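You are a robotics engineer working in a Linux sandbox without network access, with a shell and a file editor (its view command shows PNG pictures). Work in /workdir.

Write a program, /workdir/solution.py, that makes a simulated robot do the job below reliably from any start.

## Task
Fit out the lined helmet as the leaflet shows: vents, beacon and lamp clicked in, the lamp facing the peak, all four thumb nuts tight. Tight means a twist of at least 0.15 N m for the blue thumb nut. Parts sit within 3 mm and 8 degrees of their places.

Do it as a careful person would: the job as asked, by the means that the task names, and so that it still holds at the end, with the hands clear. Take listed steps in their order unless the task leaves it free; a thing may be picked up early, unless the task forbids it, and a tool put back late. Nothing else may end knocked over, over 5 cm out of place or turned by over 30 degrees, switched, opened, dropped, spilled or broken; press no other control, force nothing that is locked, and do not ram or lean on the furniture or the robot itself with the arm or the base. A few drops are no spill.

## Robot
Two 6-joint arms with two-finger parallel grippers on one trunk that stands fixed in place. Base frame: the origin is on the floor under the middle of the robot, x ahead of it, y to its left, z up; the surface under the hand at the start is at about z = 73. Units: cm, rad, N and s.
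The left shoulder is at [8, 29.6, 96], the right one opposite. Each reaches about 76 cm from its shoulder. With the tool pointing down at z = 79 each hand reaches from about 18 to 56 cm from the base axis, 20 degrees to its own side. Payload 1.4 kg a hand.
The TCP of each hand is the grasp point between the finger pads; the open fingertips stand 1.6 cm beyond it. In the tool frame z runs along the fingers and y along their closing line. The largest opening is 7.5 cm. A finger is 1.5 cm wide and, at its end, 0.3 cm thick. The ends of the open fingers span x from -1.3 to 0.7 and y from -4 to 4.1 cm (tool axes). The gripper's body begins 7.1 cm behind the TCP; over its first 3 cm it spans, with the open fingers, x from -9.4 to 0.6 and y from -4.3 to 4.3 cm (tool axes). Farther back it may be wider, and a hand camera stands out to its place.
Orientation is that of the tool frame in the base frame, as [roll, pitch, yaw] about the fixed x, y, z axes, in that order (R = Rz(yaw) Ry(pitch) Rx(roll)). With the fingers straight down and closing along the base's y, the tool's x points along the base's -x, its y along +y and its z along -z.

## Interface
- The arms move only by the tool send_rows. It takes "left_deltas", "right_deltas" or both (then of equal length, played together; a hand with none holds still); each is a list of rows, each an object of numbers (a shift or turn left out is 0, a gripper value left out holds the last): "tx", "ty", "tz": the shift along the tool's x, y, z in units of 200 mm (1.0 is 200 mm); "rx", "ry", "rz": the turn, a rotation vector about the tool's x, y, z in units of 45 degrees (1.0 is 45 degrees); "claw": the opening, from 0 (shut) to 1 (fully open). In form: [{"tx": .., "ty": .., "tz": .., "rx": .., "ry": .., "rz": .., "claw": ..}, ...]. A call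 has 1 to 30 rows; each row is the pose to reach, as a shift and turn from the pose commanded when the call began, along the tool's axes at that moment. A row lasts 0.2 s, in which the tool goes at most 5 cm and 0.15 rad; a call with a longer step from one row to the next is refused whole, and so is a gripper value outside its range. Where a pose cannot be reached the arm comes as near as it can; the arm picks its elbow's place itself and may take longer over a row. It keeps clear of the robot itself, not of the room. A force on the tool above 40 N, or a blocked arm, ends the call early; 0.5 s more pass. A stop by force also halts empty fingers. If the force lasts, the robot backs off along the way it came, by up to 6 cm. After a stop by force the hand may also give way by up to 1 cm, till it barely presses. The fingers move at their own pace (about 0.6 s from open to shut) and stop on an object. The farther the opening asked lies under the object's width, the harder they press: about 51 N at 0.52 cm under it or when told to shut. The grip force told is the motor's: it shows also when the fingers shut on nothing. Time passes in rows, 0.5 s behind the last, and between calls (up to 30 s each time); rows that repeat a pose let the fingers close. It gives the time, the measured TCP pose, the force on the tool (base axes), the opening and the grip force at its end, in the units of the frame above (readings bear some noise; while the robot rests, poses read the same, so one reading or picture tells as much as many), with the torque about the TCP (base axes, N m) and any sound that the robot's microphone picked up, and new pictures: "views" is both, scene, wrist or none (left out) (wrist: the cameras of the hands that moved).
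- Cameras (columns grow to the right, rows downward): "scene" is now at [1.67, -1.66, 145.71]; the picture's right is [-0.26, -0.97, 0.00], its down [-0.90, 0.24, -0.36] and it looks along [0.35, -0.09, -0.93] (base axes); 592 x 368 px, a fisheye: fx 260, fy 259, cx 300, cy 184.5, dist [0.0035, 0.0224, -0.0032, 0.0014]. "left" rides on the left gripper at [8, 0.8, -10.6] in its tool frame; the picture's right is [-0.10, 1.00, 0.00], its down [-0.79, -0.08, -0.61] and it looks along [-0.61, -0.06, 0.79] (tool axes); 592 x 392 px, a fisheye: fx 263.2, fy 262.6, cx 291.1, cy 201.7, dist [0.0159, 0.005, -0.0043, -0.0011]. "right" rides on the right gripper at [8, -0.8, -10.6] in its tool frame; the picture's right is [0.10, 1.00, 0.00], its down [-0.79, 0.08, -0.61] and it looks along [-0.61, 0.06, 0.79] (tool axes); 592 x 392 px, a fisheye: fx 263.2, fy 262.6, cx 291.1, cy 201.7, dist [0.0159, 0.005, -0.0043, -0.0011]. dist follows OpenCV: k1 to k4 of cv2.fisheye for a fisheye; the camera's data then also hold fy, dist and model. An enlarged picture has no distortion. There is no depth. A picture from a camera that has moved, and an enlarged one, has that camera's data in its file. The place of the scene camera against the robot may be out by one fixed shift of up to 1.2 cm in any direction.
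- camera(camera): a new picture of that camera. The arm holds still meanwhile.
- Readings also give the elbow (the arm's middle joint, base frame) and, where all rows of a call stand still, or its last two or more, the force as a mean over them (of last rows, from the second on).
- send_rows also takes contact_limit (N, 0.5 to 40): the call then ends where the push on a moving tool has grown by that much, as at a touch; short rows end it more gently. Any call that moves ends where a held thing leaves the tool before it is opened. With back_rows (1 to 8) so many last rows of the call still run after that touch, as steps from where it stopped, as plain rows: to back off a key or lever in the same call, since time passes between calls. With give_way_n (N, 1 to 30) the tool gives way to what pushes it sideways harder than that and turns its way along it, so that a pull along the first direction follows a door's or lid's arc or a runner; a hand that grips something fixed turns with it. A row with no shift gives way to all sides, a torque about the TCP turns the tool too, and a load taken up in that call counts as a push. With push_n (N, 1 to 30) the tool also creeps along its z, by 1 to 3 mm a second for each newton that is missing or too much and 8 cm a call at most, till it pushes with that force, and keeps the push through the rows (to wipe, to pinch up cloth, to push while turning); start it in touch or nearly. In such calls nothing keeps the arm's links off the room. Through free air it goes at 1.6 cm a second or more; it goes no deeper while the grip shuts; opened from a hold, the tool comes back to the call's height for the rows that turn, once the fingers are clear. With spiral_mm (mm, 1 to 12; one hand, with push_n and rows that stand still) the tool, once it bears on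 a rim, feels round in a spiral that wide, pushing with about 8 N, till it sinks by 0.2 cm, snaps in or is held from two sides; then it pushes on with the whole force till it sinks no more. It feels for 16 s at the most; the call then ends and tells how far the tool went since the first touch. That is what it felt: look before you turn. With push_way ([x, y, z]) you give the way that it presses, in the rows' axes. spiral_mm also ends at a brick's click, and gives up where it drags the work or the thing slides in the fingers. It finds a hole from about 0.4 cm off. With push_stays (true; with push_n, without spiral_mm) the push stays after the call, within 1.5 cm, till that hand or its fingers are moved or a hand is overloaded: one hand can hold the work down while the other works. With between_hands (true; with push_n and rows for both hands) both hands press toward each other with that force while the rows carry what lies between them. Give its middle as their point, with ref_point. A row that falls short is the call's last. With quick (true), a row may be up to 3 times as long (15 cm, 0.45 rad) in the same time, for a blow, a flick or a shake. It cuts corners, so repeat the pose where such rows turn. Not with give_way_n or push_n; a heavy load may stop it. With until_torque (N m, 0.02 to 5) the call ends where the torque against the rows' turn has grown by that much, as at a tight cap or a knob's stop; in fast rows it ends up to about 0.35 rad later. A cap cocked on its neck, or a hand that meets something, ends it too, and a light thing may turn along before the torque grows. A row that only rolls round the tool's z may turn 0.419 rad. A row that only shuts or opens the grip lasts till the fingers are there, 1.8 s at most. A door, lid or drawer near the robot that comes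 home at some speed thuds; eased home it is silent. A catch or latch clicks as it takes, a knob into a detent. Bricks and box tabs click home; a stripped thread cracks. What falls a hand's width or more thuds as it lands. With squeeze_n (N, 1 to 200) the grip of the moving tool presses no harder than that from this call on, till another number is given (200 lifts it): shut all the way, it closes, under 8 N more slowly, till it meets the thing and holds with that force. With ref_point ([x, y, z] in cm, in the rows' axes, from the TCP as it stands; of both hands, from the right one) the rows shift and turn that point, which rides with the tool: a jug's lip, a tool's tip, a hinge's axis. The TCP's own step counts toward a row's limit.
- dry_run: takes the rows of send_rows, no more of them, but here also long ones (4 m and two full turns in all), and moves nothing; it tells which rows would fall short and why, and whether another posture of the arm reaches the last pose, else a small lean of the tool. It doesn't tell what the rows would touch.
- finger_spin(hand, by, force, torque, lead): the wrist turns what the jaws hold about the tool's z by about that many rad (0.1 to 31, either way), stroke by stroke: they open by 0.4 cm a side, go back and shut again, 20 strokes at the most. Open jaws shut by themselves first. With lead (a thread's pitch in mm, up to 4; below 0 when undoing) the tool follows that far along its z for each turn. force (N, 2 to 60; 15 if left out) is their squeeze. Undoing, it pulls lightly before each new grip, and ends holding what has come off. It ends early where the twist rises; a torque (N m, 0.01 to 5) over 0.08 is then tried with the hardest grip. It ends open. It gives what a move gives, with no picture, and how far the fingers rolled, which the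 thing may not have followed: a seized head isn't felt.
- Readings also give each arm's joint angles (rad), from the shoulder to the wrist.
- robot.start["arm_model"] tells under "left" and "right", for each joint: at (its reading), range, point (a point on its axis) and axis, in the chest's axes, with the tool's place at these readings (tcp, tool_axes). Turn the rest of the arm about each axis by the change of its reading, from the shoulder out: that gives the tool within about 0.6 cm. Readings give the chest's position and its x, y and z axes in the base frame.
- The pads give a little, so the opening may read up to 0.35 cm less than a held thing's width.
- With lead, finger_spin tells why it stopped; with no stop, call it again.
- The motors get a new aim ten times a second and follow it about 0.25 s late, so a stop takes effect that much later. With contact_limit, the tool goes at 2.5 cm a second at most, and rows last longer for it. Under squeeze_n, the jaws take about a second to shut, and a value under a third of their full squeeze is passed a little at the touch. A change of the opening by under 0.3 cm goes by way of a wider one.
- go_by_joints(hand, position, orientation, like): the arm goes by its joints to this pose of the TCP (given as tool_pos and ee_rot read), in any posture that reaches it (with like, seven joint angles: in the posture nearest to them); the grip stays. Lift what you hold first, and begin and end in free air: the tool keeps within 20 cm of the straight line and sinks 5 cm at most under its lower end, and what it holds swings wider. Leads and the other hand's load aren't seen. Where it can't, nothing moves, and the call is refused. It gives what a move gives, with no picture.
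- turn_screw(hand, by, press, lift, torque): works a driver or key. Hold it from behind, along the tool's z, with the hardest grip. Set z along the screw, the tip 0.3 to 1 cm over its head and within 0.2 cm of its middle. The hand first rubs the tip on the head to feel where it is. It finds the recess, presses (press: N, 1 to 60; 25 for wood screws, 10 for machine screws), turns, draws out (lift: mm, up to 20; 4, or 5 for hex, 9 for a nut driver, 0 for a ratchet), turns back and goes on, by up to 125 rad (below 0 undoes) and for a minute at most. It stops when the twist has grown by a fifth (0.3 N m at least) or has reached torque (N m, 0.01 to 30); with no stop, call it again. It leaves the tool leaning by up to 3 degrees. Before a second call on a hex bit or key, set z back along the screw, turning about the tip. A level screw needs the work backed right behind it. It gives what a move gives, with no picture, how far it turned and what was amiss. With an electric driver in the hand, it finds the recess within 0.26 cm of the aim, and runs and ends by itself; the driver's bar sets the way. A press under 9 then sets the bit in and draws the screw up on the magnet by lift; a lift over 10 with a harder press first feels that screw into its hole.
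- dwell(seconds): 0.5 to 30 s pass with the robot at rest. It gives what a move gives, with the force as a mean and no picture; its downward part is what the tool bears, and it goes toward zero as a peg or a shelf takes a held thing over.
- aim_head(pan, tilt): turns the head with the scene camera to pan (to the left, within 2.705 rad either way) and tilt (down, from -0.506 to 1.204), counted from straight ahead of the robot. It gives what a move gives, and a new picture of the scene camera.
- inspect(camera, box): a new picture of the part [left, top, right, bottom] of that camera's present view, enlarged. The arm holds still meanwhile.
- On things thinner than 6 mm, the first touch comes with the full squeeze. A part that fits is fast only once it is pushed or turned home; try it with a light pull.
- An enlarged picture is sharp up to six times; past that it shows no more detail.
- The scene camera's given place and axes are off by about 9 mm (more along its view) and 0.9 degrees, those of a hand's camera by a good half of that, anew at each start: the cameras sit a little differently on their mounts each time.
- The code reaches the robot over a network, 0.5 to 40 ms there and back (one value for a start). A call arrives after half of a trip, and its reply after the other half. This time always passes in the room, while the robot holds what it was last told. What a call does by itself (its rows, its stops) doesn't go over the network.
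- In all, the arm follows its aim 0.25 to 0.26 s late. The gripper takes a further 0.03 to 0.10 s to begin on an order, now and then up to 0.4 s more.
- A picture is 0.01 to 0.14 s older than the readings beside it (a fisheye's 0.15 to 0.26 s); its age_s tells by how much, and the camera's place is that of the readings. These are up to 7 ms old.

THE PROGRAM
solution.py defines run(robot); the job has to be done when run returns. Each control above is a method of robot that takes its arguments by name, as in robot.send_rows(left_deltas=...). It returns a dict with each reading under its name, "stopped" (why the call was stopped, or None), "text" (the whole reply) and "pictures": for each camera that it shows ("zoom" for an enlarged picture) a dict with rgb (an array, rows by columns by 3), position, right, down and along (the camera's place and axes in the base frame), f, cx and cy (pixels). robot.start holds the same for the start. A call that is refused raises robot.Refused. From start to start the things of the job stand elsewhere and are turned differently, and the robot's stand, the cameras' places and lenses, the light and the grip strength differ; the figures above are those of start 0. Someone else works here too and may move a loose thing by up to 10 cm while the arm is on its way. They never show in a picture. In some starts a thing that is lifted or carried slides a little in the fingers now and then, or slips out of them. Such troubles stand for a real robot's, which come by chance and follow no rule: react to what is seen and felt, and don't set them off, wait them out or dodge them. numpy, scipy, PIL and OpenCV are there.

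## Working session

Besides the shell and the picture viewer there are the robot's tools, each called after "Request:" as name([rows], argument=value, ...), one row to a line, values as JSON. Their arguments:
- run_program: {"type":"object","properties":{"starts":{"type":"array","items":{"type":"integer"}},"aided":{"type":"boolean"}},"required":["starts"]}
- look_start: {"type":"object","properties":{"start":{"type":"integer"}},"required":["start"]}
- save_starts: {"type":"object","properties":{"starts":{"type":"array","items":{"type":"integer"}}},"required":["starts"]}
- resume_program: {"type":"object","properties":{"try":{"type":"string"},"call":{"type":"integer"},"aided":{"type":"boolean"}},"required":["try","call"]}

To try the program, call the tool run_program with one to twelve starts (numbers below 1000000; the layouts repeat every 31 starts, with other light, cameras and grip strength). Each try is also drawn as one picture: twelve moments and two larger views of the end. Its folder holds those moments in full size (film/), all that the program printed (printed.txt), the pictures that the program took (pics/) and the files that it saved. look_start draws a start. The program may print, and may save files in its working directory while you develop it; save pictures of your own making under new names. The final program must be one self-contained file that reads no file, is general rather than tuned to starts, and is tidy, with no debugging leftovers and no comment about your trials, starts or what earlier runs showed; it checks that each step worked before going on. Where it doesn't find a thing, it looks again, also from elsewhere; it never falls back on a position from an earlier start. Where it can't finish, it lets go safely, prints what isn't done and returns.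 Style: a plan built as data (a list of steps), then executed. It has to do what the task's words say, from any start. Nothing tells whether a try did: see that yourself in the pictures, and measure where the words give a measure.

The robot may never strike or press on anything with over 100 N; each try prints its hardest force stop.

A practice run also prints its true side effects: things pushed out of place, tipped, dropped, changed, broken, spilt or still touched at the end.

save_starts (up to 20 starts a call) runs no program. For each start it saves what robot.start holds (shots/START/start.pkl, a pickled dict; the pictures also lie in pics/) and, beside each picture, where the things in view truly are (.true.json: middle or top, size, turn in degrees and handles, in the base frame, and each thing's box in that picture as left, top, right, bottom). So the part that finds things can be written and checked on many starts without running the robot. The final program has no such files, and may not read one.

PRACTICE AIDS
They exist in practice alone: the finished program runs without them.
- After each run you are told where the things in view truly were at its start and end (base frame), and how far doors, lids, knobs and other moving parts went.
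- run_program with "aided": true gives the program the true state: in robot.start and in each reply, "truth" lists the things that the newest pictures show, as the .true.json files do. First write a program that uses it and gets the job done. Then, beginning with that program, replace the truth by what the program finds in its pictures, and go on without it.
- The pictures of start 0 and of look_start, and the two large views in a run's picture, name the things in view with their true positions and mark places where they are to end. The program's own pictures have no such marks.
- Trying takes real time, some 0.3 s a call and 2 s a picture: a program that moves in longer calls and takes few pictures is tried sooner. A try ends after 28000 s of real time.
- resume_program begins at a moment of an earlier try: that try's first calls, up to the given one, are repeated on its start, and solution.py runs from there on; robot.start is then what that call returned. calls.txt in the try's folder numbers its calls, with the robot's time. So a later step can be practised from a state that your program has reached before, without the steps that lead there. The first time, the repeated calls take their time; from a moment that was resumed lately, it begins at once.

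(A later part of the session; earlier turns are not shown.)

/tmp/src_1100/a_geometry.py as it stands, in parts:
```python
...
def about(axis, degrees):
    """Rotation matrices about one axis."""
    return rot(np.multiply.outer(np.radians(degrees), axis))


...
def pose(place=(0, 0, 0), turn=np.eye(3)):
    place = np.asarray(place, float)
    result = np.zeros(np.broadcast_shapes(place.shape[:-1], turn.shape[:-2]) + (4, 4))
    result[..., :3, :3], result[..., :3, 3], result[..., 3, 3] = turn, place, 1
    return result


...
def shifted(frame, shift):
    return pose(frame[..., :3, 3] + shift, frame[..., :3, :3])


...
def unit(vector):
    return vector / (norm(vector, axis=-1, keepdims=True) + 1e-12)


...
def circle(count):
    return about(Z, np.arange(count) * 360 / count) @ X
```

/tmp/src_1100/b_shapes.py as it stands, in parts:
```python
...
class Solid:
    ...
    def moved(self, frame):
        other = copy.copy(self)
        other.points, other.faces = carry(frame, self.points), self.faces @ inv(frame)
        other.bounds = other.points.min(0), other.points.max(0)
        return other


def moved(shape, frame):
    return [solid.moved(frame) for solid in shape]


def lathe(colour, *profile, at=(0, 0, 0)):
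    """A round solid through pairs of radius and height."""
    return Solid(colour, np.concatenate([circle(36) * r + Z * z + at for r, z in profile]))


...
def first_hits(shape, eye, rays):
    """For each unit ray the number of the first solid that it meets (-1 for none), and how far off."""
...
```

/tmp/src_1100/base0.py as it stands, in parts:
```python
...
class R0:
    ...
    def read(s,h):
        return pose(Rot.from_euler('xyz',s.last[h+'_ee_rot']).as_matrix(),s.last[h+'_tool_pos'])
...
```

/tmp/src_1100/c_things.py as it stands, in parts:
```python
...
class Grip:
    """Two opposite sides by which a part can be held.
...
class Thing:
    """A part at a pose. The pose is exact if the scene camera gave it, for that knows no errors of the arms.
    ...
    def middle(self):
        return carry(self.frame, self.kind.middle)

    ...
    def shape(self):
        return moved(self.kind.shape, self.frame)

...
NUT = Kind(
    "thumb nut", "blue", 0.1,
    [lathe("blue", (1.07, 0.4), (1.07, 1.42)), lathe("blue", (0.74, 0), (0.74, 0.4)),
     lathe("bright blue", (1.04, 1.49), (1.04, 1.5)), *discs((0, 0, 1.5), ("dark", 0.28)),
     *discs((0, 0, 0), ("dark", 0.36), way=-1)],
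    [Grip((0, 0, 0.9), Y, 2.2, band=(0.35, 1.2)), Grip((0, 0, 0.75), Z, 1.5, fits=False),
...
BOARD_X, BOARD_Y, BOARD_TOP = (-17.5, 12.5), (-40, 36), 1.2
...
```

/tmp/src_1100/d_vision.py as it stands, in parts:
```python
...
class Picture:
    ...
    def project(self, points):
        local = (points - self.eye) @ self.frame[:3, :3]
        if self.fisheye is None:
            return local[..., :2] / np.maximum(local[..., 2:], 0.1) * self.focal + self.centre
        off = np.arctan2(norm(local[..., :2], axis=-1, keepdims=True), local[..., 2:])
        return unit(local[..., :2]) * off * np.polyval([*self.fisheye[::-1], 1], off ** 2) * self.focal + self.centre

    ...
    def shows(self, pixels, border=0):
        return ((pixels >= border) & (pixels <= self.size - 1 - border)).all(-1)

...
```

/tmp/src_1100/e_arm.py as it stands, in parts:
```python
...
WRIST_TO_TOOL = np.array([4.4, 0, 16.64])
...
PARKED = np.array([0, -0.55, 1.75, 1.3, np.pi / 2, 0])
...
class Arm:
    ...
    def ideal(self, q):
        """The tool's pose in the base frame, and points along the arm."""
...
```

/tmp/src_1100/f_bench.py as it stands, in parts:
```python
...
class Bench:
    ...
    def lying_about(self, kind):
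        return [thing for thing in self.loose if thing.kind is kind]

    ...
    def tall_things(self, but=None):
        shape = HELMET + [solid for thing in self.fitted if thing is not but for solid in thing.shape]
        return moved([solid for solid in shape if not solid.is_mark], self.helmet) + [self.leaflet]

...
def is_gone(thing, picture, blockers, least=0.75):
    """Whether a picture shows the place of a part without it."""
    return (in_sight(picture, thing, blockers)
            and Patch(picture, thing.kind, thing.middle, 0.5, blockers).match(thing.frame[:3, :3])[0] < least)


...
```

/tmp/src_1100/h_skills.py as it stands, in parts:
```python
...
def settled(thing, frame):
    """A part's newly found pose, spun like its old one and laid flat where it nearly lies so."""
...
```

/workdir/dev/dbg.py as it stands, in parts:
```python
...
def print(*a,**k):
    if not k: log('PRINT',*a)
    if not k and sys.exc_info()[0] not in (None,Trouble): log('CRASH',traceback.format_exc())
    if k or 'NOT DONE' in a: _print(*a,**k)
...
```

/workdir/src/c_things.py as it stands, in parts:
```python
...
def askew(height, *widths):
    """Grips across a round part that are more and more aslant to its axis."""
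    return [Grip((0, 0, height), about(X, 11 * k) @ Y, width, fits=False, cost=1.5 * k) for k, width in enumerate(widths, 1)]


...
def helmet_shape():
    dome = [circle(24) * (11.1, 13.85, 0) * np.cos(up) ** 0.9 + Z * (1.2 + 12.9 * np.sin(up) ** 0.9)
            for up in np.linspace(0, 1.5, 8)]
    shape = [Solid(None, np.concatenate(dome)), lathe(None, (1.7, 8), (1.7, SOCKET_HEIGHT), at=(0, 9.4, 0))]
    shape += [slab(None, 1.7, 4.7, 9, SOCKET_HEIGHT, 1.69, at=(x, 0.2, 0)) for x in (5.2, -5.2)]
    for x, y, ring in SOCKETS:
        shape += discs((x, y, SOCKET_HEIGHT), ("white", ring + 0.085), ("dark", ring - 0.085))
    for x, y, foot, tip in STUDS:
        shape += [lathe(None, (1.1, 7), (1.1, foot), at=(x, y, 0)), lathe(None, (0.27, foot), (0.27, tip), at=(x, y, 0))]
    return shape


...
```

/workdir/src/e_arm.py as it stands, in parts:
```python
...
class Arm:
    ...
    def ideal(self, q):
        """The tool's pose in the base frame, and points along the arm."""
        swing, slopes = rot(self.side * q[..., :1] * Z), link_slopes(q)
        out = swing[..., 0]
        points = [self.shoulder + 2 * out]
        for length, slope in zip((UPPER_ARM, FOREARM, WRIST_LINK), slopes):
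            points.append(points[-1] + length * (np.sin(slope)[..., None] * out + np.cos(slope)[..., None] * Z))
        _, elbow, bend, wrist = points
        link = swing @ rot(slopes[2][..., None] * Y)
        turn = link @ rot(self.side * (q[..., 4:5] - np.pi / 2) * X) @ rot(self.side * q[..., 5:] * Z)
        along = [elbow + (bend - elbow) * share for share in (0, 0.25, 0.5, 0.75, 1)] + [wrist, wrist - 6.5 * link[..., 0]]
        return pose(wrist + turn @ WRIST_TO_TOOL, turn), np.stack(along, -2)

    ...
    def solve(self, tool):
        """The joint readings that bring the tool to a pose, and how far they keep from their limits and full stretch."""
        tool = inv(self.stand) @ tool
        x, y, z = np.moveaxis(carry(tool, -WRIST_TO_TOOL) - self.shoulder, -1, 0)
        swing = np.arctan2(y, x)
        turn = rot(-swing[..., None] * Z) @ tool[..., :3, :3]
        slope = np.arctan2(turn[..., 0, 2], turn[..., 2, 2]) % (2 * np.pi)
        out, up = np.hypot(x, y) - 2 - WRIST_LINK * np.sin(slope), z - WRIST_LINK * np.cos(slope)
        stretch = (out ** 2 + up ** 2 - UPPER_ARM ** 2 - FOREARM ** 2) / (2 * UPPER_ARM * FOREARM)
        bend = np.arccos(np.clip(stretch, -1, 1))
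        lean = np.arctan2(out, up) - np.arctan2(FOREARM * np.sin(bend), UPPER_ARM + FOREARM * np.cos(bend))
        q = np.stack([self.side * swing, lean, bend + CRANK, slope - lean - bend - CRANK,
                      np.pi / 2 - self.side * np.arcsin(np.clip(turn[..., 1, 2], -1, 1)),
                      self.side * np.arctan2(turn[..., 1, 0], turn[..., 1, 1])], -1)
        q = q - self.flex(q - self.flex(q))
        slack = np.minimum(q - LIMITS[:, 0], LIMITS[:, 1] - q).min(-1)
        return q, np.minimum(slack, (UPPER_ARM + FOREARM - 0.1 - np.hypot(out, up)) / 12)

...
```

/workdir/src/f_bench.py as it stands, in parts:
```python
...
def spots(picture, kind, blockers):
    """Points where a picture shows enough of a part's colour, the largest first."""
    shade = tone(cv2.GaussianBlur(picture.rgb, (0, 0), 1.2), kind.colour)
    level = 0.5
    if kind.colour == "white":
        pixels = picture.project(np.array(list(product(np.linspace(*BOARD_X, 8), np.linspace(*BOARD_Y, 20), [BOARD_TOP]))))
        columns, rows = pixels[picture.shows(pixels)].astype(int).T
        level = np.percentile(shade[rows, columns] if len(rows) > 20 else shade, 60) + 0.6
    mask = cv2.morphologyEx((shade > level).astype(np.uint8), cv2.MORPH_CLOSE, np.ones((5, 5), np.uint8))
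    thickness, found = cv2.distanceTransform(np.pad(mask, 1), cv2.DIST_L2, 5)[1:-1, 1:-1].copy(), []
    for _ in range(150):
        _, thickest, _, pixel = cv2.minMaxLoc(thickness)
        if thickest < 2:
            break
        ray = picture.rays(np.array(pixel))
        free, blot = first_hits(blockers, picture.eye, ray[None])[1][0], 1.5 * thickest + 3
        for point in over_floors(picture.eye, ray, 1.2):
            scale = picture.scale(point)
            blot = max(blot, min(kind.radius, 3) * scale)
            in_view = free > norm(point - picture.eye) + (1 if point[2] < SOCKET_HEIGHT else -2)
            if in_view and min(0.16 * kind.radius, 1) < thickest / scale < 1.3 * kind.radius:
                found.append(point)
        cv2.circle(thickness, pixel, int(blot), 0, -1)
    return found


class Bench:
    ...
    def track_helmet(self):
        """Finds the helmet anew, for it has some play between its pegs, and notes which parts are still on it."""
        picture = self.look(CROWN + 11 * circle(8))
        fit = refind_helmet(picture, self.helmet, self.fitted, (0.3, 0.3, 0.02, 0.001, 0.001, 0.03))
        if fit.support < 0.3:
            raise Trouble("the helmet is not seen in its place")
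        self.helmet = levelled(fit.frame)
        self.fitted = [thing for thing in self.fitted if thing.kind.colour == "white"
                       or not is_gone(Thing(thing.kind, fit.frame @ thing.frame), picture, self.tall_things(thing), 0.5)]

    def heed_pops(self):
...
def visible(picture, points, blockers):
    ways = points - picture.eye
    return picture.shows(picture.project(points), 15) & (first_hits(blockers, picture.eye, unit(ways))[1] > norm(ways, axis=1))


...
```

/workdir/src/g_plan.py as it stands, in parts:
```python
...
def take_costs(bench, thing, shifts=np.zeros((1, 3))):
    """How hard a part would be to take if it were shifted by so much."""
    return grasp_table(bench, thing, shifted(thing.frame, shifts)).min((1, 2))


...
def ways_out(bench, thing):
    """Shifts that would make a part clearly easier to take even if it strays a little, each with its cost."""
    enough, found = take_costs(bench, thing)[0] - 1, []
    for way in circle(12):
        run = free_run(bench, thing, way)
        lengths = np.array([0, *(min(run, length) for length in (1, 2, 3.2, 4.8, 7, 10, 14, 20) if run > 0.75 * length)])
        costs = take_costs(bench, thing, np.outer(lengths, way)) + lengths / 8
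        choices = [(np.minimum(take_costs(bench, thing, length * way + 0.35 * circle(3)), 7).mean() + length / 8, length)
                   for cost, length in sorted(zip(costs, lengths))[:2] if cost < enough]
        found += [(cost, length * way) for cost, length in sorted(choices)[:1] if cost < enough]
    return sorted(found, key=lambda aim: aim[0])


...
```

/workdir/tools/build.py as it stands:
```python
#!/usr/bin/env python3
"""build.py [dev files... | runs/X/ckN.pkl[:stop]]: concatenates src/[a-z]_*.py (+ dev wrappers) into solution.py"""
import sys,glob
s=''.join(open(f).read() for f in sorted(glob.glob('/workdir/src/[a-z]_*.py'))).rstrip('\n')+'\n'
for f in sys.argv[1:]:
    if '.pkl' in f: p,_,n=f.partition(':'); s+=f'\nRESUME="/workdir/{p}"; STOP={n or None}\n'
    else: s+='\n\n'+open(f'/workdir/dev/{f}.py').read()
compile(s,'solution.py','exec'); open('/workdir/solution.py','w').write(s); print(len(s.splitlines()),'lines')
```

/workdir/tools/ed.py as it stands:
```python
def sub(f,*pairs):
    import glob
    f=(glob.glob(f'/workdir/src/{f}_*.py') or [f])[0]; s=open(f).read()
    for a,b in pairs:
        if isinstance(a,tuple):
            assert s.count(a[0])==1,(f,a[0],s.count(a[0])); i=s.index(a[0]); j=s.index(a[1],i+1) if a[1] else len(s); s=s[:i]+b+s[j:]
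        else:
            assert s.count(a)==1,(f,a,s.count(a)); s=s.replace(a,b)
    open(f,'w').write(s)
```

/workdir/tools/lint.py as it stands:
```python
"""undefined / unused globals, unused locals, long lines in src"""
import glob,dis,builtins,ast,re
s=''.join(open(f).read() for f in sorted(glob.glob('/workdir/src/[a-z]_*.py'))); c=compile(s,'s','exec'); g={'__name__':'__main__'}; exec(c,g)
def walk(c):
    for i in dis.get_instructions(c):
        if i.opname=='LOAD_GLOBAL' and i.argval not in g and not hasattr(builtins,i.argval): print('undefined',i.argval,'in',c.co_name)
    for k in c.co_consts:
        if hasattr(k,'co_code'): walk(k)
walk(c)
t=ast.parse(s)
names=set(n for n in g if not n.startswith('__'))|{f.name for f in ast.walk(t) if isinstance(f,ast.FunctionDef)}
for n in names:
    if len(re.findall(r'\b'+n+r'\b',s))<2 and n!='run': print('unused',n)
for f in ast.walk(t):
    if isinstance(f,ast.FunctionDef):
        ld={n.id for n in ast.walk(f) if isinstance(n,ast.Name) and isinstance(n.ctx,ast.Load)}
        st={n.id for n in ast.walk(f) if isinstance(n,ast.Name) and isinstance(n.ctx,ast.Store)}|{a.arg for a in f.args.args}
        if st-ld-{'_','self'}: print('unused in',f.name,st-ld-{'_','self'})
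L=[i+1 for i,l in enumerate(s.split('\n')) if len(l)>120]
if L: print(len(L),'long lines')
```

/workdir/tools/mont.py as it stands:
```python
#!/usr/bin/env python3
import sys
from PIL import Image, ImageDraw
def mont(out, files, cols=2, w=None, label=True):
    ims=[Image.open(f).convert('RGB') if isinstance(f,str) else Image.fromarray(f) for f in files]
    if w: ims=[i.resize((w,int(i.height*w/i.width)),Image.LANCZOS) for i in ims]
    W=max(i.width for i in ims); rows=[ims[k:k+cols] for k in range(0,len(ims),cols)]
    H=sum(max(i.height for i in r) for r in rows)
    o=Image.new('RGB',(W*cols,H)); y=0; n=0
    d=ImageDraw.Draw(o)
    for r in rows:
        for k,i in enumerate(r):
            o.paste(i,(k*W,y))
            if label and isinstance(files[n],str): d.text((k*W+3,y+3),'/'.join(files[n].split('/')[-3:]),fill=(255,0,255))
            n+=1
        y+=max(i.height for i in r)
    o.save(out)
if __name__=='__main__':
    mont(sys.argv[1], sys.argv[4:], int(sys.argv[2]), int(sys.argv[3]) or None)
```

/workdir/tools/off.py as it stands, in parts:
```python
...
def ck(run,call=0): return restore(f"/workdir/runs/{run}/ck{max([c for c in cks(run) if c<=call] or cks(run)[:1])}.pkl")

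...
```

```bash
cd /workdir && python3 - <<'E'
import sys; sys.path.insert(0,'tools')
from ed import sub
sub('f',("SHELF.moved(shifted(arm.stand, (0.5, 0, 0.3)))","SHELF.moved(shifted(arm.stand, (0.8, 0, 0.4)))"))
sub('h',("""        if fit.edges < 20 or fit.support > enough:
            return thing.frame if fit.edges < 20 else settled(thing, fit.frame)
""","""        if fit.edges >= 20 and fit.support > enough:
            return settled(thing, fit.frame)
        if fit.edges < 35:
            return thing.frame
"""))
E
cat src/a_geometry.py src/b_shapes.py src/d_vision.py; awk 'length>120{print FILENAME": "FNR" "length}' src/[a-j]_*.py; grep -n "long" tools/lint.py
```

```text
"""Fits out the lined helmet: vents, beacon, rail, peak, four thumb nuts and lamp.

Lengths are in cm. Places are given in the bench frame: its origin is on the table under the
middle of the helmet, z is up and the peak points along -y. Poses are 4 x 4 matrices.
"""
import copy
from contextlib import contextmanager, suppress
from dataclasses import dataclass
from functools import cache, partial
from itertools import product

import cv2
import numpy as np
from numpy.linalg import inv, norm
from scipy.linalg import block_diag
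from scipy.optimize import least_squares
from scipy.spatial import ConvexHull
from scipy.spatial.transform import Rotation

# ---------------------------------------------------------------------------- geometry

X, Y, Z = np.eye(3)
DEG = np.pi / 180
RANDOM = np.random.default_rng(0)


class Trouble(Exception):
    """A move or a look did not work out; the step may be tried anew."""


def rot(vector):
    """Rotation matrices of rotation vectors."""
    vector = np.asarray(vector, float)
    return Rotation.from_rotvec(vector.reshape(-1, 3)).as_matrix().reshape(vector.shape + (3,))


def about(axis, degrees):
    """Rotation matrices about one axis."""
    return rot(np.multiply.outer(np.radians(degrees), axis))


def rotvec(matrix):
    return Rotation.from_matrix(matrix).as_rotvec()


def pose(place=(0, 0, 0), turn=np.eye(3)):
    place = np.asarray(place, float)
    result = np.zeros(np.broadcast_shapes(place.shape[:-1], turn.shape[:-2]) + (4, 4))
    result[..., :3, :3], result[..., :3, 3], result[..., 3, 3] = turn, place, 1
    return result


def carry(frame, points):
    """Points of a frame, as seen from outside it."""
    points = np.asarray(points, float)
    if points.ndim == 1:
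        return frame[..., :3, :3] @ points + frame[..., :3, 3]
    return points @ np.swapaxes(frame[..., :3, :3], -1, -2) + frame[..., None, :3, 3]


def shifted(frame, shift):
    return pose(frame[..., :3, 3] + shift, frame[..., :3, :3])


def nudged(frame, step):
    """A pose shifted, and turned about its own origin, by six numbers."""
    return pose(frame[..., :3, 3] + step[..., :3], rot(step[..., 3:]) @ frame[..., :3, :3])


def step_between(start, end):
    """The six numbers that nudge one pose into another."""
    return np.r_[end[:3, 3] - start[:3, 3], rotvec(end[:3, :3] @ start[:3, :3].T)]


def unit(vector):
    return vector / (norm(vector, axis=-1, keepdims=True) + 1e-12)


def angle(a, b):
    return np.arccos(np.clip((unit(a) * unit(b)).sum(-1), -1, 1))


def tipped(start, end):
    """The least turn that takes one direction to another."""
    return rot(unit(np.cross(start, end + np.array([2, 3, 5]) * 1e-8)) * angle(start, end))


def ramp(value, low, high):
    return np.clip((value - low) / (high - low), 0, 1)


def ball(middle, radius):
    return middle + radius * unit(np.array(list(product((-1, 0, 1), repeat=3))))


def circle(count):
    return about(Z, np.arange(count) * 360 / count) @ X


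# ---------------------------------------------------------------------------- shapes

class Solid:
    """A convex piece of a thing. One without a colour only hides what lies behind it."""

    def __init__(self, colour, points):
        hull = ConvexHull(points)
        self.colour, self.points = colour, hull.points[hull.vertices]
        self.faces = np.unique(hull.equations.round(5), axis=0)
        self.bounds = self.points.min(0), self.points.max(0)
        self.is_mark, self.is_glossy = hull.volume < 0.02 * hull.area, False

    def moved(self, frame):
        other = copy.copy(self)
        other.points, other.faces = carry(frame, self.points), self.faces @ inv(frame)
        other.bounds = other.points.min(0), other.points.max(0)
        return other


def moved(shape, frame):
    return [solid.moved(frame) for solid in shape]


def lathe(colour, *profile, at=(0, 0, 0)):
    """A round solid through pairs of radius and height."""
    return Solid(colour, np.concatenate([circle(36) * r + Z * z + at for r, z in profile]))


def box(*spans, colour=None):
    return Solid(colour, np.array(list(product(*spans)), float))


def slab(colour, half_x, half_y, low, high, corner, at=(0, 0, 0)):
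    """A box with rounded upright edges."""
    rim = about(Z, np.arange(7.5, 360, 15)) @ X
    rim = rim * corner + np.sign(rim) * (half_x - corner, half_y - corner, 0) + at
    return Solid(colour, np.r_[rim + Z * low, rim + Z * high])


def cushion(colour, half, corner, at):
    """A box with all edges rounded."""
    ball = unit(np.array([way for way in product((-1, -1e-3, 1e-3, 1), repeat=3) if norm(way) > 0.5]))
    return Solid(colour, ball * corner + np.sign(ball) * (np.array(half) - corner) + at)


def discs(at, *rings, way=1):
    """Flat round marks on a face, as pairs of colour and radius from the outside in."""
    return [lathe(colour, (r, 0), (r, way * 0.003 * (k + 1)), at=at) for k, (colour, r) in enumerate(rings)]


def glossy(marks):
    """Marks that may be lost in the sheen of their face when it is seen at a low angle."""
    for mark in marks:
        mark.is_glossy = True
    return marks


def first_hits(shape, eye, rays):
    """For each unit ray the number of the first solid that it meets (-1 for none), and how far off."""
    first, depth = np.full(len(rays), -1), np.full(len(rays), np.inf)
    for number, solid in enumerate(shape):
        sights = unit(solid.points - eye)
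        middle = sights.mean(0)
        near = np.flatnonzero(rays @ middle >= (sights @ middle).min())
        if not len(near):
            continue
        slope = rays[near] @ solid.faces[:, :3].T + 1e-12
        reach = -(solid.faces[:, :3] @ eye + solid.faces[:, 3]) / slope
        enter, leave = np.where(slope < 0, reach, 0).max(1), np.where(slope > 0, reach, np.inf).min(1)
        hit = (enter < leave) & (enter < depth[near])
        first[near[hit]], depth[near[hit]] = number, enter[hit]
    return first, depth


def clearances(shape, points, radii, enough=4.0):
    """How far balls stay from a shape, up to what is enough."""
    flat, sizes = points.reshape(-1, 3), np.broadcast_to(radii, points.shape[:-1]).ravel()
    least = np.full(len(flat), enough, float)
    lows, highs = (np.ascontiguousarray(flat.T) + sign * (sizes + enough) for sign in (-1, 1))
    lowest, highest = lows.min(1, initial=np.inf), highs.max(1, initial=-np.inf)
    for solid in shape:
        low, high = solid.bounds
        if solid.is_mark or (high < lowest).any() or (low > highest).any():
            continue
        near = np.flatnonzero(((lows < high[:, None]) & (highs > low[:, None])).all(0))
        for first in range(0, len(near), 4000):
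            some = near[first:first + 4000]
            away = (solid.faces[:, :3] @ flat[some].T + solid.faces[:, 3:]).max(0)
            beyond = norm(flat[some] - flat[some].clip(low, high), axis=1)
            least[some] = np.minimum(least[some], np.where(away > 0, np.maximum(away, beyond), away) - sizes[some])
    return least.reshape(points.shape[:-1])


# ---------------------------------------------------------------------------- pictures

def tone(rgb, colour):
    """How much pixels are of a colour: 0 to 1 for the hues, an open scale for the others."""
    red, green, blue = np.moveaxis(np.log(rgb + np.float32(10)), -1, 0)
    a, b = red - green, green - blue
    return {
        "orange": lambda: ramp(a, 0.3, 0.45) * ramp(b - 0.3 * a, 0, 0.1),
        "red": lambda: ramp(a, 0.2, 0.5) * ramp(0.4 * a - b, -0.1, 0.1),
        "yellow": lambda: ramp(b - 0.7 * a, 0.35, 0.55) * ramp(a, 0.45, 0.35),
        "blue": lambda: ramp(-a - b, 0.2, 0.5),
        "green": lambda: ramp(-a, 0, 0.1) * ramp(b, -0.1, 0) * ramp(green, 3.9, 4.2),
        "white": lambda: (np.minimum(red, blue) - 2 * np.abs(b) + 2 * np.minimum(a, 0)) / 0.5,
        "bright": lambda: green / 0.6,
        "dark": lambda: np.maximum(np.maximum(red, green), blue) / -0.6,
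    }[colour]()


class Picture:
    """A camera's picture with its lens and its pose."""

    def __init__(self, data, frame):
        self.rgb, self.frame = np.ascontiguousarray(data["rgb"], np.uint8), frame
        self.size = np.array(self.rgb.shape[1::-1])
        self.focal = np.array([data["f"], data.get("fy", data["f"])])
        self.centre = np.array([data["cx"], data["cy"]]) - 0.5
        self.fisheye = data.get("dist")

    @property
    def eye(self):
        return self.frame[:3, 3]

    def project(self, points):
        local = (points - self.eye) @ self.frame[:3, :3]
        if self.fisheye is None:
            return local[..., :2] / np.maximum(local[..., 2:], 0.1) * self.focal + self.centre
        off = np.arctan2(norm(local[..., :2], axis=-1, keepdims=True), local[..., 2:])
        return unit(local[..., :2]) * off * np.polyval([*self.fisheye[::-1], 1], off ** 2) * self.focal + self.centre

    def rays(self, pixels):
        """The ways in which pixels of an enlarged picture look."""
        flat = (pixels - self.centre) / self.focal
        return unit(flat @ self.frame[:3, :2].T + self.frame[:3, 2])

    def shows(self, pixels, border=0):
        return ((pixels >= border) & (pixels <= self.size - 1 - border)).all(-1)

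    def scale(self, point):
        """Pixels to a centimetre at a point."""
        return self.focal[0] / max((point - self.eye) @ self.frame[:3, 2], 1)

    def sample(self, pixels, blur):
        image = cv2.GaussianBlur(self.rgb.astype(np.float32), (0, 0), blur)
        return cv2.remap(image, pixels.astype(np.float32), None, cv2.INTER_LINEAR, borderMode=cv2.BORDER_REPLICATE)


def outline(shape, picture, blockers):
    """Points on the edges between colours that a picture should show of a shape.

    Gives the points, their outward normals in the picture, the colours within and without, and which may be faint.
    """
    points, normals, owners, faint = [np.zeros((0, 3))], [np.zeros((0, 2))], [], []
    for number, solid in enumerate(shape):
        pixels = picture.project(solid.points)
        if solid.colour is None or not picture.shows(pixels).any():
            continue
        long, short = np.linalg.svd(pixels - pixels.mean(0), compute_uv=False)
        ring = cv2.convexHull(pixels.astype(np.float32), returnPoints=False)[:, 0]
        ring = np.r_[ring, ring[0]]
        sides = np.diff(pixels[ring], axis=0)
        walked = np.r_[0, np.cumsum(norm(sides, axis=1))]
        count = int(np.clip(2.5 * np.sqrt(walked[-1]), 8, 80))
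        side, share = np.divmod(np.interp((np.arange(count) + 0.5) / count * walked[-1], walked, range(len(ring))), 1)
        side, share = side.astype(int), share[:, None]
        points.append(solid.points[ring[side]] * (1 - share) + solid.points[ring[side + 1]] * share)
        normals.append(unit(sides[side, ::-1] * (1, -1)))
        owners += [number] * count
        faint += [solid.is_glossy and short < 0.3 * long] * count
    points, normals, solids = np.concatenate(points), np.concatenate(normals), [*shape, *blockers]
    pixels = picture.project(points)
    first, depth = first_hits(solids, picture.eye, picture.rays(np.r_[pixels - 0.3 * normals, pixels + normals]))
    (inner, outer), beside = first.reshape(2, -1), depth[len(points):]
    colours = np.array([solid.colour or "" for solid in solids] + [""])
    keep = (inner == owners) & (colours[inner] != colours[outer]) & picture.shows(pixels, 3)
    keep &= beside > norm(points - picture.eye, axis=1) - 0.5
    return points[keep], normals[keep], colours[inner[keep]], colours[outer[keep]], np.array(faint, bool)[keep]


def find_edges(picture, pixels, normals, inner, outer, reach, stride):
    """How far along each normal the picture changes from the inner colour to the outer, and how clearly."""
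    count = int(reach / stride) + 5
    steps = np.arange(-count, count + 1) * stride
    strips = picture.sample(pixels[:, None] + normals[:, None] * steps[:, None], blur=0.3 + 0.8 * stride)
    fall = np.zeros((len(pixels), len(steps) - 8))
    for colours, sign in ((inner, 1), (outer, -1)):
        for colour in set(" ".join(colours).split()):
            rows = np.char.find(colours, colour) >= 0
            shade = tone(strips[rows], colour)
            fall[rows] = np.maximum(fall[rows], sign * (shade[:, :-8] - shade[:, 8:]))
    steps = steps[4:-4]
    contrast = norm(strips[:, 6:-2] - strips[:, 2:-6], axis=2)
    clarity = np.sqrt(contrast) * np.minimum(fall, 0.5)
    best = (clarity * np.exp(-0.7 * (steps / reach) ** 2))[:, 1:-1].argmax(1) + 1
    rows = np.arange(len(best))
    before, top, after = (contrast[rows, best + k] for k in (-1, 0, 1))
    fraction = np.clip((after - before) / np.maximum(2 * top - before - after, 1e-3) / 2, -1, 1)
    return steps[best] + fraction * stride, ramp(clarity[rows, best], 0.3, 1.6)


@dataclass
class Fit:
    """A pose found in a picture, the share of its edges that this bears out, and how many were looked for."""
    frame: np.ndarray
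    support: float
    edges: int


def fit_edges(shape, guess, picture, spread, axes=np.eye(3), blockers=(), reaches=(0.3, 0.2, 0.1, 0.05), start=None):
    """Pulls a shape onto its edges in a picture.

    The spread tells how far the pose may be from the guess, along and about the given axes. The glossy red
    dome mirrors what is behind it and so looks smaller than it is: by how much is a seventh unknown.
    """
    prior = block_diag(axes.T, axes.T, 1) / np.r_[spread, 0.06][:, None]
    frame = guess if start is None else start
    for reach in reaches:
        points, normals, inner, outer, faint = outline(moved(shape, frame), picture, blockers)
        if (~faint).sum() < 8:
            return Fit(frame, 0, 0)
        pixels, scale = picture.project(points), picture.scale(points.mean(0))
        gap, weight = find_edges(picture, pixels, normals, inner, outer, max(2.5, reach * scale),
                                 max(0.5, 0.012 * scale))
        trials = picture.project(carry(nudged(frame, 1e-4 * np.eye(6)) @ inv(frame), points))
        slope = np.c_[((trials - pixels) * normals).sum(2).T / 1e-4 / scale, inner == "red"]
        gap, noise = gap / scale, np.hypot(0.012, 0.45 / scale)
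        step, pull = np.zeros(7), prior[:, :6] @ step_between(frame, guess)
        for width in (1, 0.5, 0.25, 0.25, 0.25):
            trust = weight / (1 + ((gap - slope @ step) / np.maximum(width * reach, 1.5 * noise)) ** 2) ** 2
            trust = slope.T * trust * min(1, 40 / len(gap)) / noise ** 2
            step = np.linalg.solve(trust @ slope + prior.T @ prior, trust @ gap + prior.T @ pull)
        frame, borne = nudged(frame, step[:6]), weight * np.exp(-((gap - slope @ step) / (3 * noise)) ** 2)
    return Fit(frame, max(borne.mean(), borne[~faint].mean()), len(borne))


def likeness(shape, picture, blockers):
    """The share of what a picture shows within a shape that its colours and the slopes of its faces explain."""
    corners = picture.project(np.concatenate([solid.points for solid in shape]))
    stride = np.ptp(corners, axis=0).max() / 46
    pixels = corners.min(0) + stride * (np.moveaxis(np.indices((50, 50))[::-1], 0, -1) - 1.5)
    rays = picture.rays(pixels).reshape(-1, 3)
    first, depth = first_hits([*shape, *blockers], picture.eye, rays)
    colours = sorted({solid.colour or "" for solid in shape})
    terms = np.zeros((len(rays), len(colours), 4), np.float32)
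    for number, solid in enumerate(shape):
        hit = first == number
        faces = (picture.eye + rays[hit] * depth[hit, None]) @ solid.faces[:, :3].T + solid.faces[:, 3]
        terms[hit, colours.index(solid.colour or "")] = np.c_[solid.faces[faces.argmax(1), :3], np.ones(hit.sum())]
    inside = terms[..., 3].sum(1).reshape(50, 50) * picture.shows(pixels)
    inside = cv2.GaussianBlur(inside, (0, 0), 1) > 0.97
    if inside.sum() < 60:
        return 0
    terms = cv2.GaussianBlur(terms.reshape(50, 50, -1), (0, 0), np.hypot(0.8, 1.3 / stride))[inside]
    shades = np.sqrt(picture.sample(pixels, blur=0.9 * stride)[inside])
    rest = shades - terms @ np.linalg.solve(terms.T @ terms + 0.1 * np.eye(terms.shape[1]), terms.T @ shades)
    return 1 - rest.var(0).sum() / (shades.var(0).sum() + 1e-3)


class Patch:
    """The colours round a point of a picture, seen square on, for matching drawings of a part."""

    def __init__(self, picture, kind, point, search, blockers):
        self.kind, self.eye, self.point = kind, picture.eye, point
        along = unit(point - self.eye)
        right = unit(np.cross(picture.frame[:3, 1], along))
        self.axes, self.range = np.c_[right, np.cross(along, right), along], norm(point - self.eye)
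        self.scale = 22 / kind.radius
        self.margin = int(search * self.scale) + 1
        grid = np.moveaxis(np.indices([57 + 2 * self.margin] * 2)[::-1], 0, -1) - 28 - self.margin
        places = point + grid / self.scale @ self.axes[:, :2].T
        rgb = picture.sample(picture.project(places), blur=max(0.5, 0.4 * picture.scale(point) / self.scale))
        depth = first_hits(blockers, self.eye, unit(places - self.eye).reshape(-1, 3))[1].reshape(grid.shape[:2])
        self.seen = (picture.shows(picture.project(places)) & (depth > self.range - 1.5)).astype(np.float32)
        main, dark = tone(rgb, kind.colour), tone(rgb, "dark")
        if kind.colour == "white":
            main -= np.median(main)
            main = ramp(main, 0, np.clip(np.percentile(main, 98), 0.01, 1.3))
        main = cv2.morphologyEx(main, cv2.MORPH_CLOSE, np.ones([int(0.25 * self.scale) * 2 + 1] * 2, np.uint8))
        dark = ramp(dark - np.percentile(dark, 30), 0.4, 1.4) * (1 - main)
        self.image = np.dstack([main, 0.5 * dark]).astype(np.float32) * self.seen[..., None]
        self.energy = np.dstack([(self.image ** 2).sum(2), self.seen])

    def draw(self, turn):
        """The part in its main colour and dark. Solids on the far side of the first go under it."""
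        shape, image = self.kind.shape, np.zeros((171, 171, 2), np.uint8)
        eye = np.r_[(self.eye - self.point) @ turn + self.kind.middle, 1]
        for number in np.argsort(np.arange(len(shape)) * np.sign(self.kind.partings @ eye)):
            if shape[number].is_mark and self.kind.is_round:
                continue
            local = (shape[number].points - self.kind.middle) @ (turn.T @ self.axes)
            pixels = local[:, :2] * (3 * self.scale * self.range / (self.range + local[:, 2:])) + 85.5
            colour = shape[number].colour or ""
            ink = 200 * (self.kind.colour in colour), 100 * (colour == "dark")
            cv2.fillConvexPoly(image, cv2.convexHull(pixels.astype(np.int32)), ink)
        return cv2.resize(image, (57, 57), interpolation=cv2.INTER_AREA).astype(np.float32) / 200

    def match(self, turn):
        """How well the part, turned so, matches at best, and the ray on which its middle then lies."""
        drawing = self.draw(turn)
        scores = cv2.matchTemplate(self.image, drawing, cv2.TM_CCORR)
        halo = cv2.dilate(drawing.max(2), np.ones((9, 9), np.uint8)) > 0.2
        own = (drawing ** 2).sum(2)
        energy = cv2.matchTemplate(self.energy, np.dstack([halo, 0.95 * own]), cv2.TM_CCORR)
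        _, score, _, where = cv2.minMaxLoc(2 * scores / (energy + 0.05 * own.sum() + 1))
        return score, unit(self.point + self.axes[:, :2] @ (np.array(where) - self.margin) / self.scale - self.eye)

    def climb(self, turn, axes):
        """Turns the part about some axes while that makes the match better."""
        best = self.match(turn)
        for degrees, axis in product((6, 3), axes):
            for sign in (1, -1):
                trial = about(axis, sign * degrees) @ turn
                result = self.match(trial)
                if result[0] > best[0]:
                    turn, best = trial, result
                    break
        return turn, *best


src/c_things.py: 112 125
src/c_things.py: 173 121
src/e_arm.py: 128 123
src/e_arm.py: 149 121
src/f_bench.py: 135 123
src/f_bench.py: 240 121
src/f_bench.py: 303 127
src/g_plan.py: 244 121
src/g_plan.py: 246 121
1:"""undefined / unused globals, unused locals, long lines in src"""
20:if L: print(len(L),'long lines')
```

```bash
cd /workdir && python3 - <<'E'
import sys; sys.path.insert(0,'tools')
from ed import sub
sub('c',("""    return [Grip((0, 0, height), about(X, 11 * k) @ Y, width, fits=False, cost=1.5 * k) for k, width in enumerate(widths, 1)]""",
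"""    return [Grip((0, 0, height), about(X, 11 * k) @ Y, width, fits=False, cost=1.5 * k)
            for k, width in enumerate(widths, 1)]"""),
("""        shape += [lathe(None, (1.1, 7), (1.1, foot), at=(x, y, 0)), lathe(None, (0.27, foot), (0.27, tip), at=(x, y, 0))]""",
"""        shape.append(lathe(None, (1.1, 7), (1.1, foot), at=(x, y, 0)))
        shape.append(lathe(None, (0.27, foot), (0.27, tip), at=(x, y, 0)))"""))
sub('e',("""        along = [elbow + (bend - elbow) * share for share in (0, 0.25, 0.5, 0.75, 1)] + [wrist, wrist - 6.5 * link[..., 0]]
        return pose(wrist + turn @ WRIST_TO_TOOL, turn), np.stack(along, -2)""",
"""        along = [*np.linspace(elbow, bend, 5), wrist, wrist - 6.5 * link[..., 0]]
        return pose(wrist + turn @ WRIST_TO_TOOL, turn), np.stack(along, -2)"""),
('"""The joint readings that bring the tool to a pose, and how far they keep from their limits and full stretch."""',
 '"""The joint readings that bring the tool to a pose, and how far they keep from limits and full stretch."""'))
sub('f',("""        pixels = picture.project(np.array(list(product(np.linspace(*BOARD_X, 8), np.linspace(*BOARD_Y, 20), [BOARD_TOP]))))
""","""        board = product(np.linspace(*BOARD_X, 8), np.linspace(*BOARD_Y, 20), [BOARD_TOP])
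        pixels = picture.project(np.array(list(board)))
"""),
("""        self.fitted = [thing for thing in self.fitted if thing.kind.colour == "white"
                       or not is_gone(Thing(thing.kind, fit.frame @ thing.frame), picture, self.tall_things(thing), 0.5)]
""","""        for thing in [thing for thing in self.fitted if thing.kind.colour != "white"]:
            if is_gone(Thing(thing.kind, fit.frame @ thing.frame), picture, self.tall_things(thing), 0.5):
                self.fitted.remove(thing)
"""),
("""    return picture.shows(picture.project(points), 15) & (first_hits(blockers, picture.eye, unit(ways))[1] > norm(ways, axis=1))""",
"""    is_free = first_hits(blockers, picture.eye, unit(ways))[1] > norm(ways, axis=1)
    return is_free & picture.shows(picture.project(points), 15)"""))
sub('g',("""        lengths = np.array([0, *(min(run, length) for length in (1, 2, 3.2, 4.8, 7, 10, 14, 20) if run > 0.75 * length)])
        costs = take_costs(bench, thing, np.outer(lengths, way)) + lengths / 8
        choices = [(np.minimum(take_costs(bench, thing, length * way + 0.35 * circle(3)), 7).mean() + length / 8, length)
                   for cost, length in sorted(zip(costs, lengths))[:2] if cost < enough]
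""","""        lengths = np.minimum(run, [length for length in (0, 1, 2, 3.2, 4.8, 7, 10, 14, 20) if run >= 0.75 * length])
        costs = take_costs(bench, thing, np.outer(lengths, way)) + lengths / 8
        choices = [(take_costs(bench, thing, length * way + 0.35 * circle(3)).clip(0, 7).mean() + length / 8, length)
                   for cost, length in sorted(zip(costs, lengths))[:2] if cost < enough]
"""))
E
python3 tools/build.py dbg && python3 tools/lint.py; cat > /tmp/b.py <<'E'
exec(open('/workdir/tools/off.py').read())
b,_=ck('025_start168',183)
t=min(b.lying_about(NUT),key=lambda t:t.middle[1])
print(ways_out(b,t)); print(b.arms[0].ideal(np.tile(PARKED,(2,3,1)))[1].shape, b.arms[0].ideal(PARKED)[1])
E
OMP_NUM_THREADS=1 python3 /tmp/b.py | cut -c1-500
```

```text
2403 lines
[(0.7120604092387239, array([1.73, 1.  , 0.  ])), (0.7120607926669946, array([2., 0., 0.])), (0.7120808120644746, array([ 1.73, -1.  ,  0.  ])), (0.8621003652008457, array([ 1.6 , -2.77,  0.  ])), (0.8831213414905753, array([1.  , 1.73, 0.  ])), (1.3685408544383943, array([-0., -7.,  0.]))]
(2, 3, 7, 3) [[ -5.8   30.   118.51]
 [ -0.63  30.   122.13]
 [  4.53  30.   125.75]
 [  9.69  30.   129.37]
 [ 14.86  30.   132.98]
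 [ 19.29  30.   127.06]
 [ 24.49  30.   130.95]]
```

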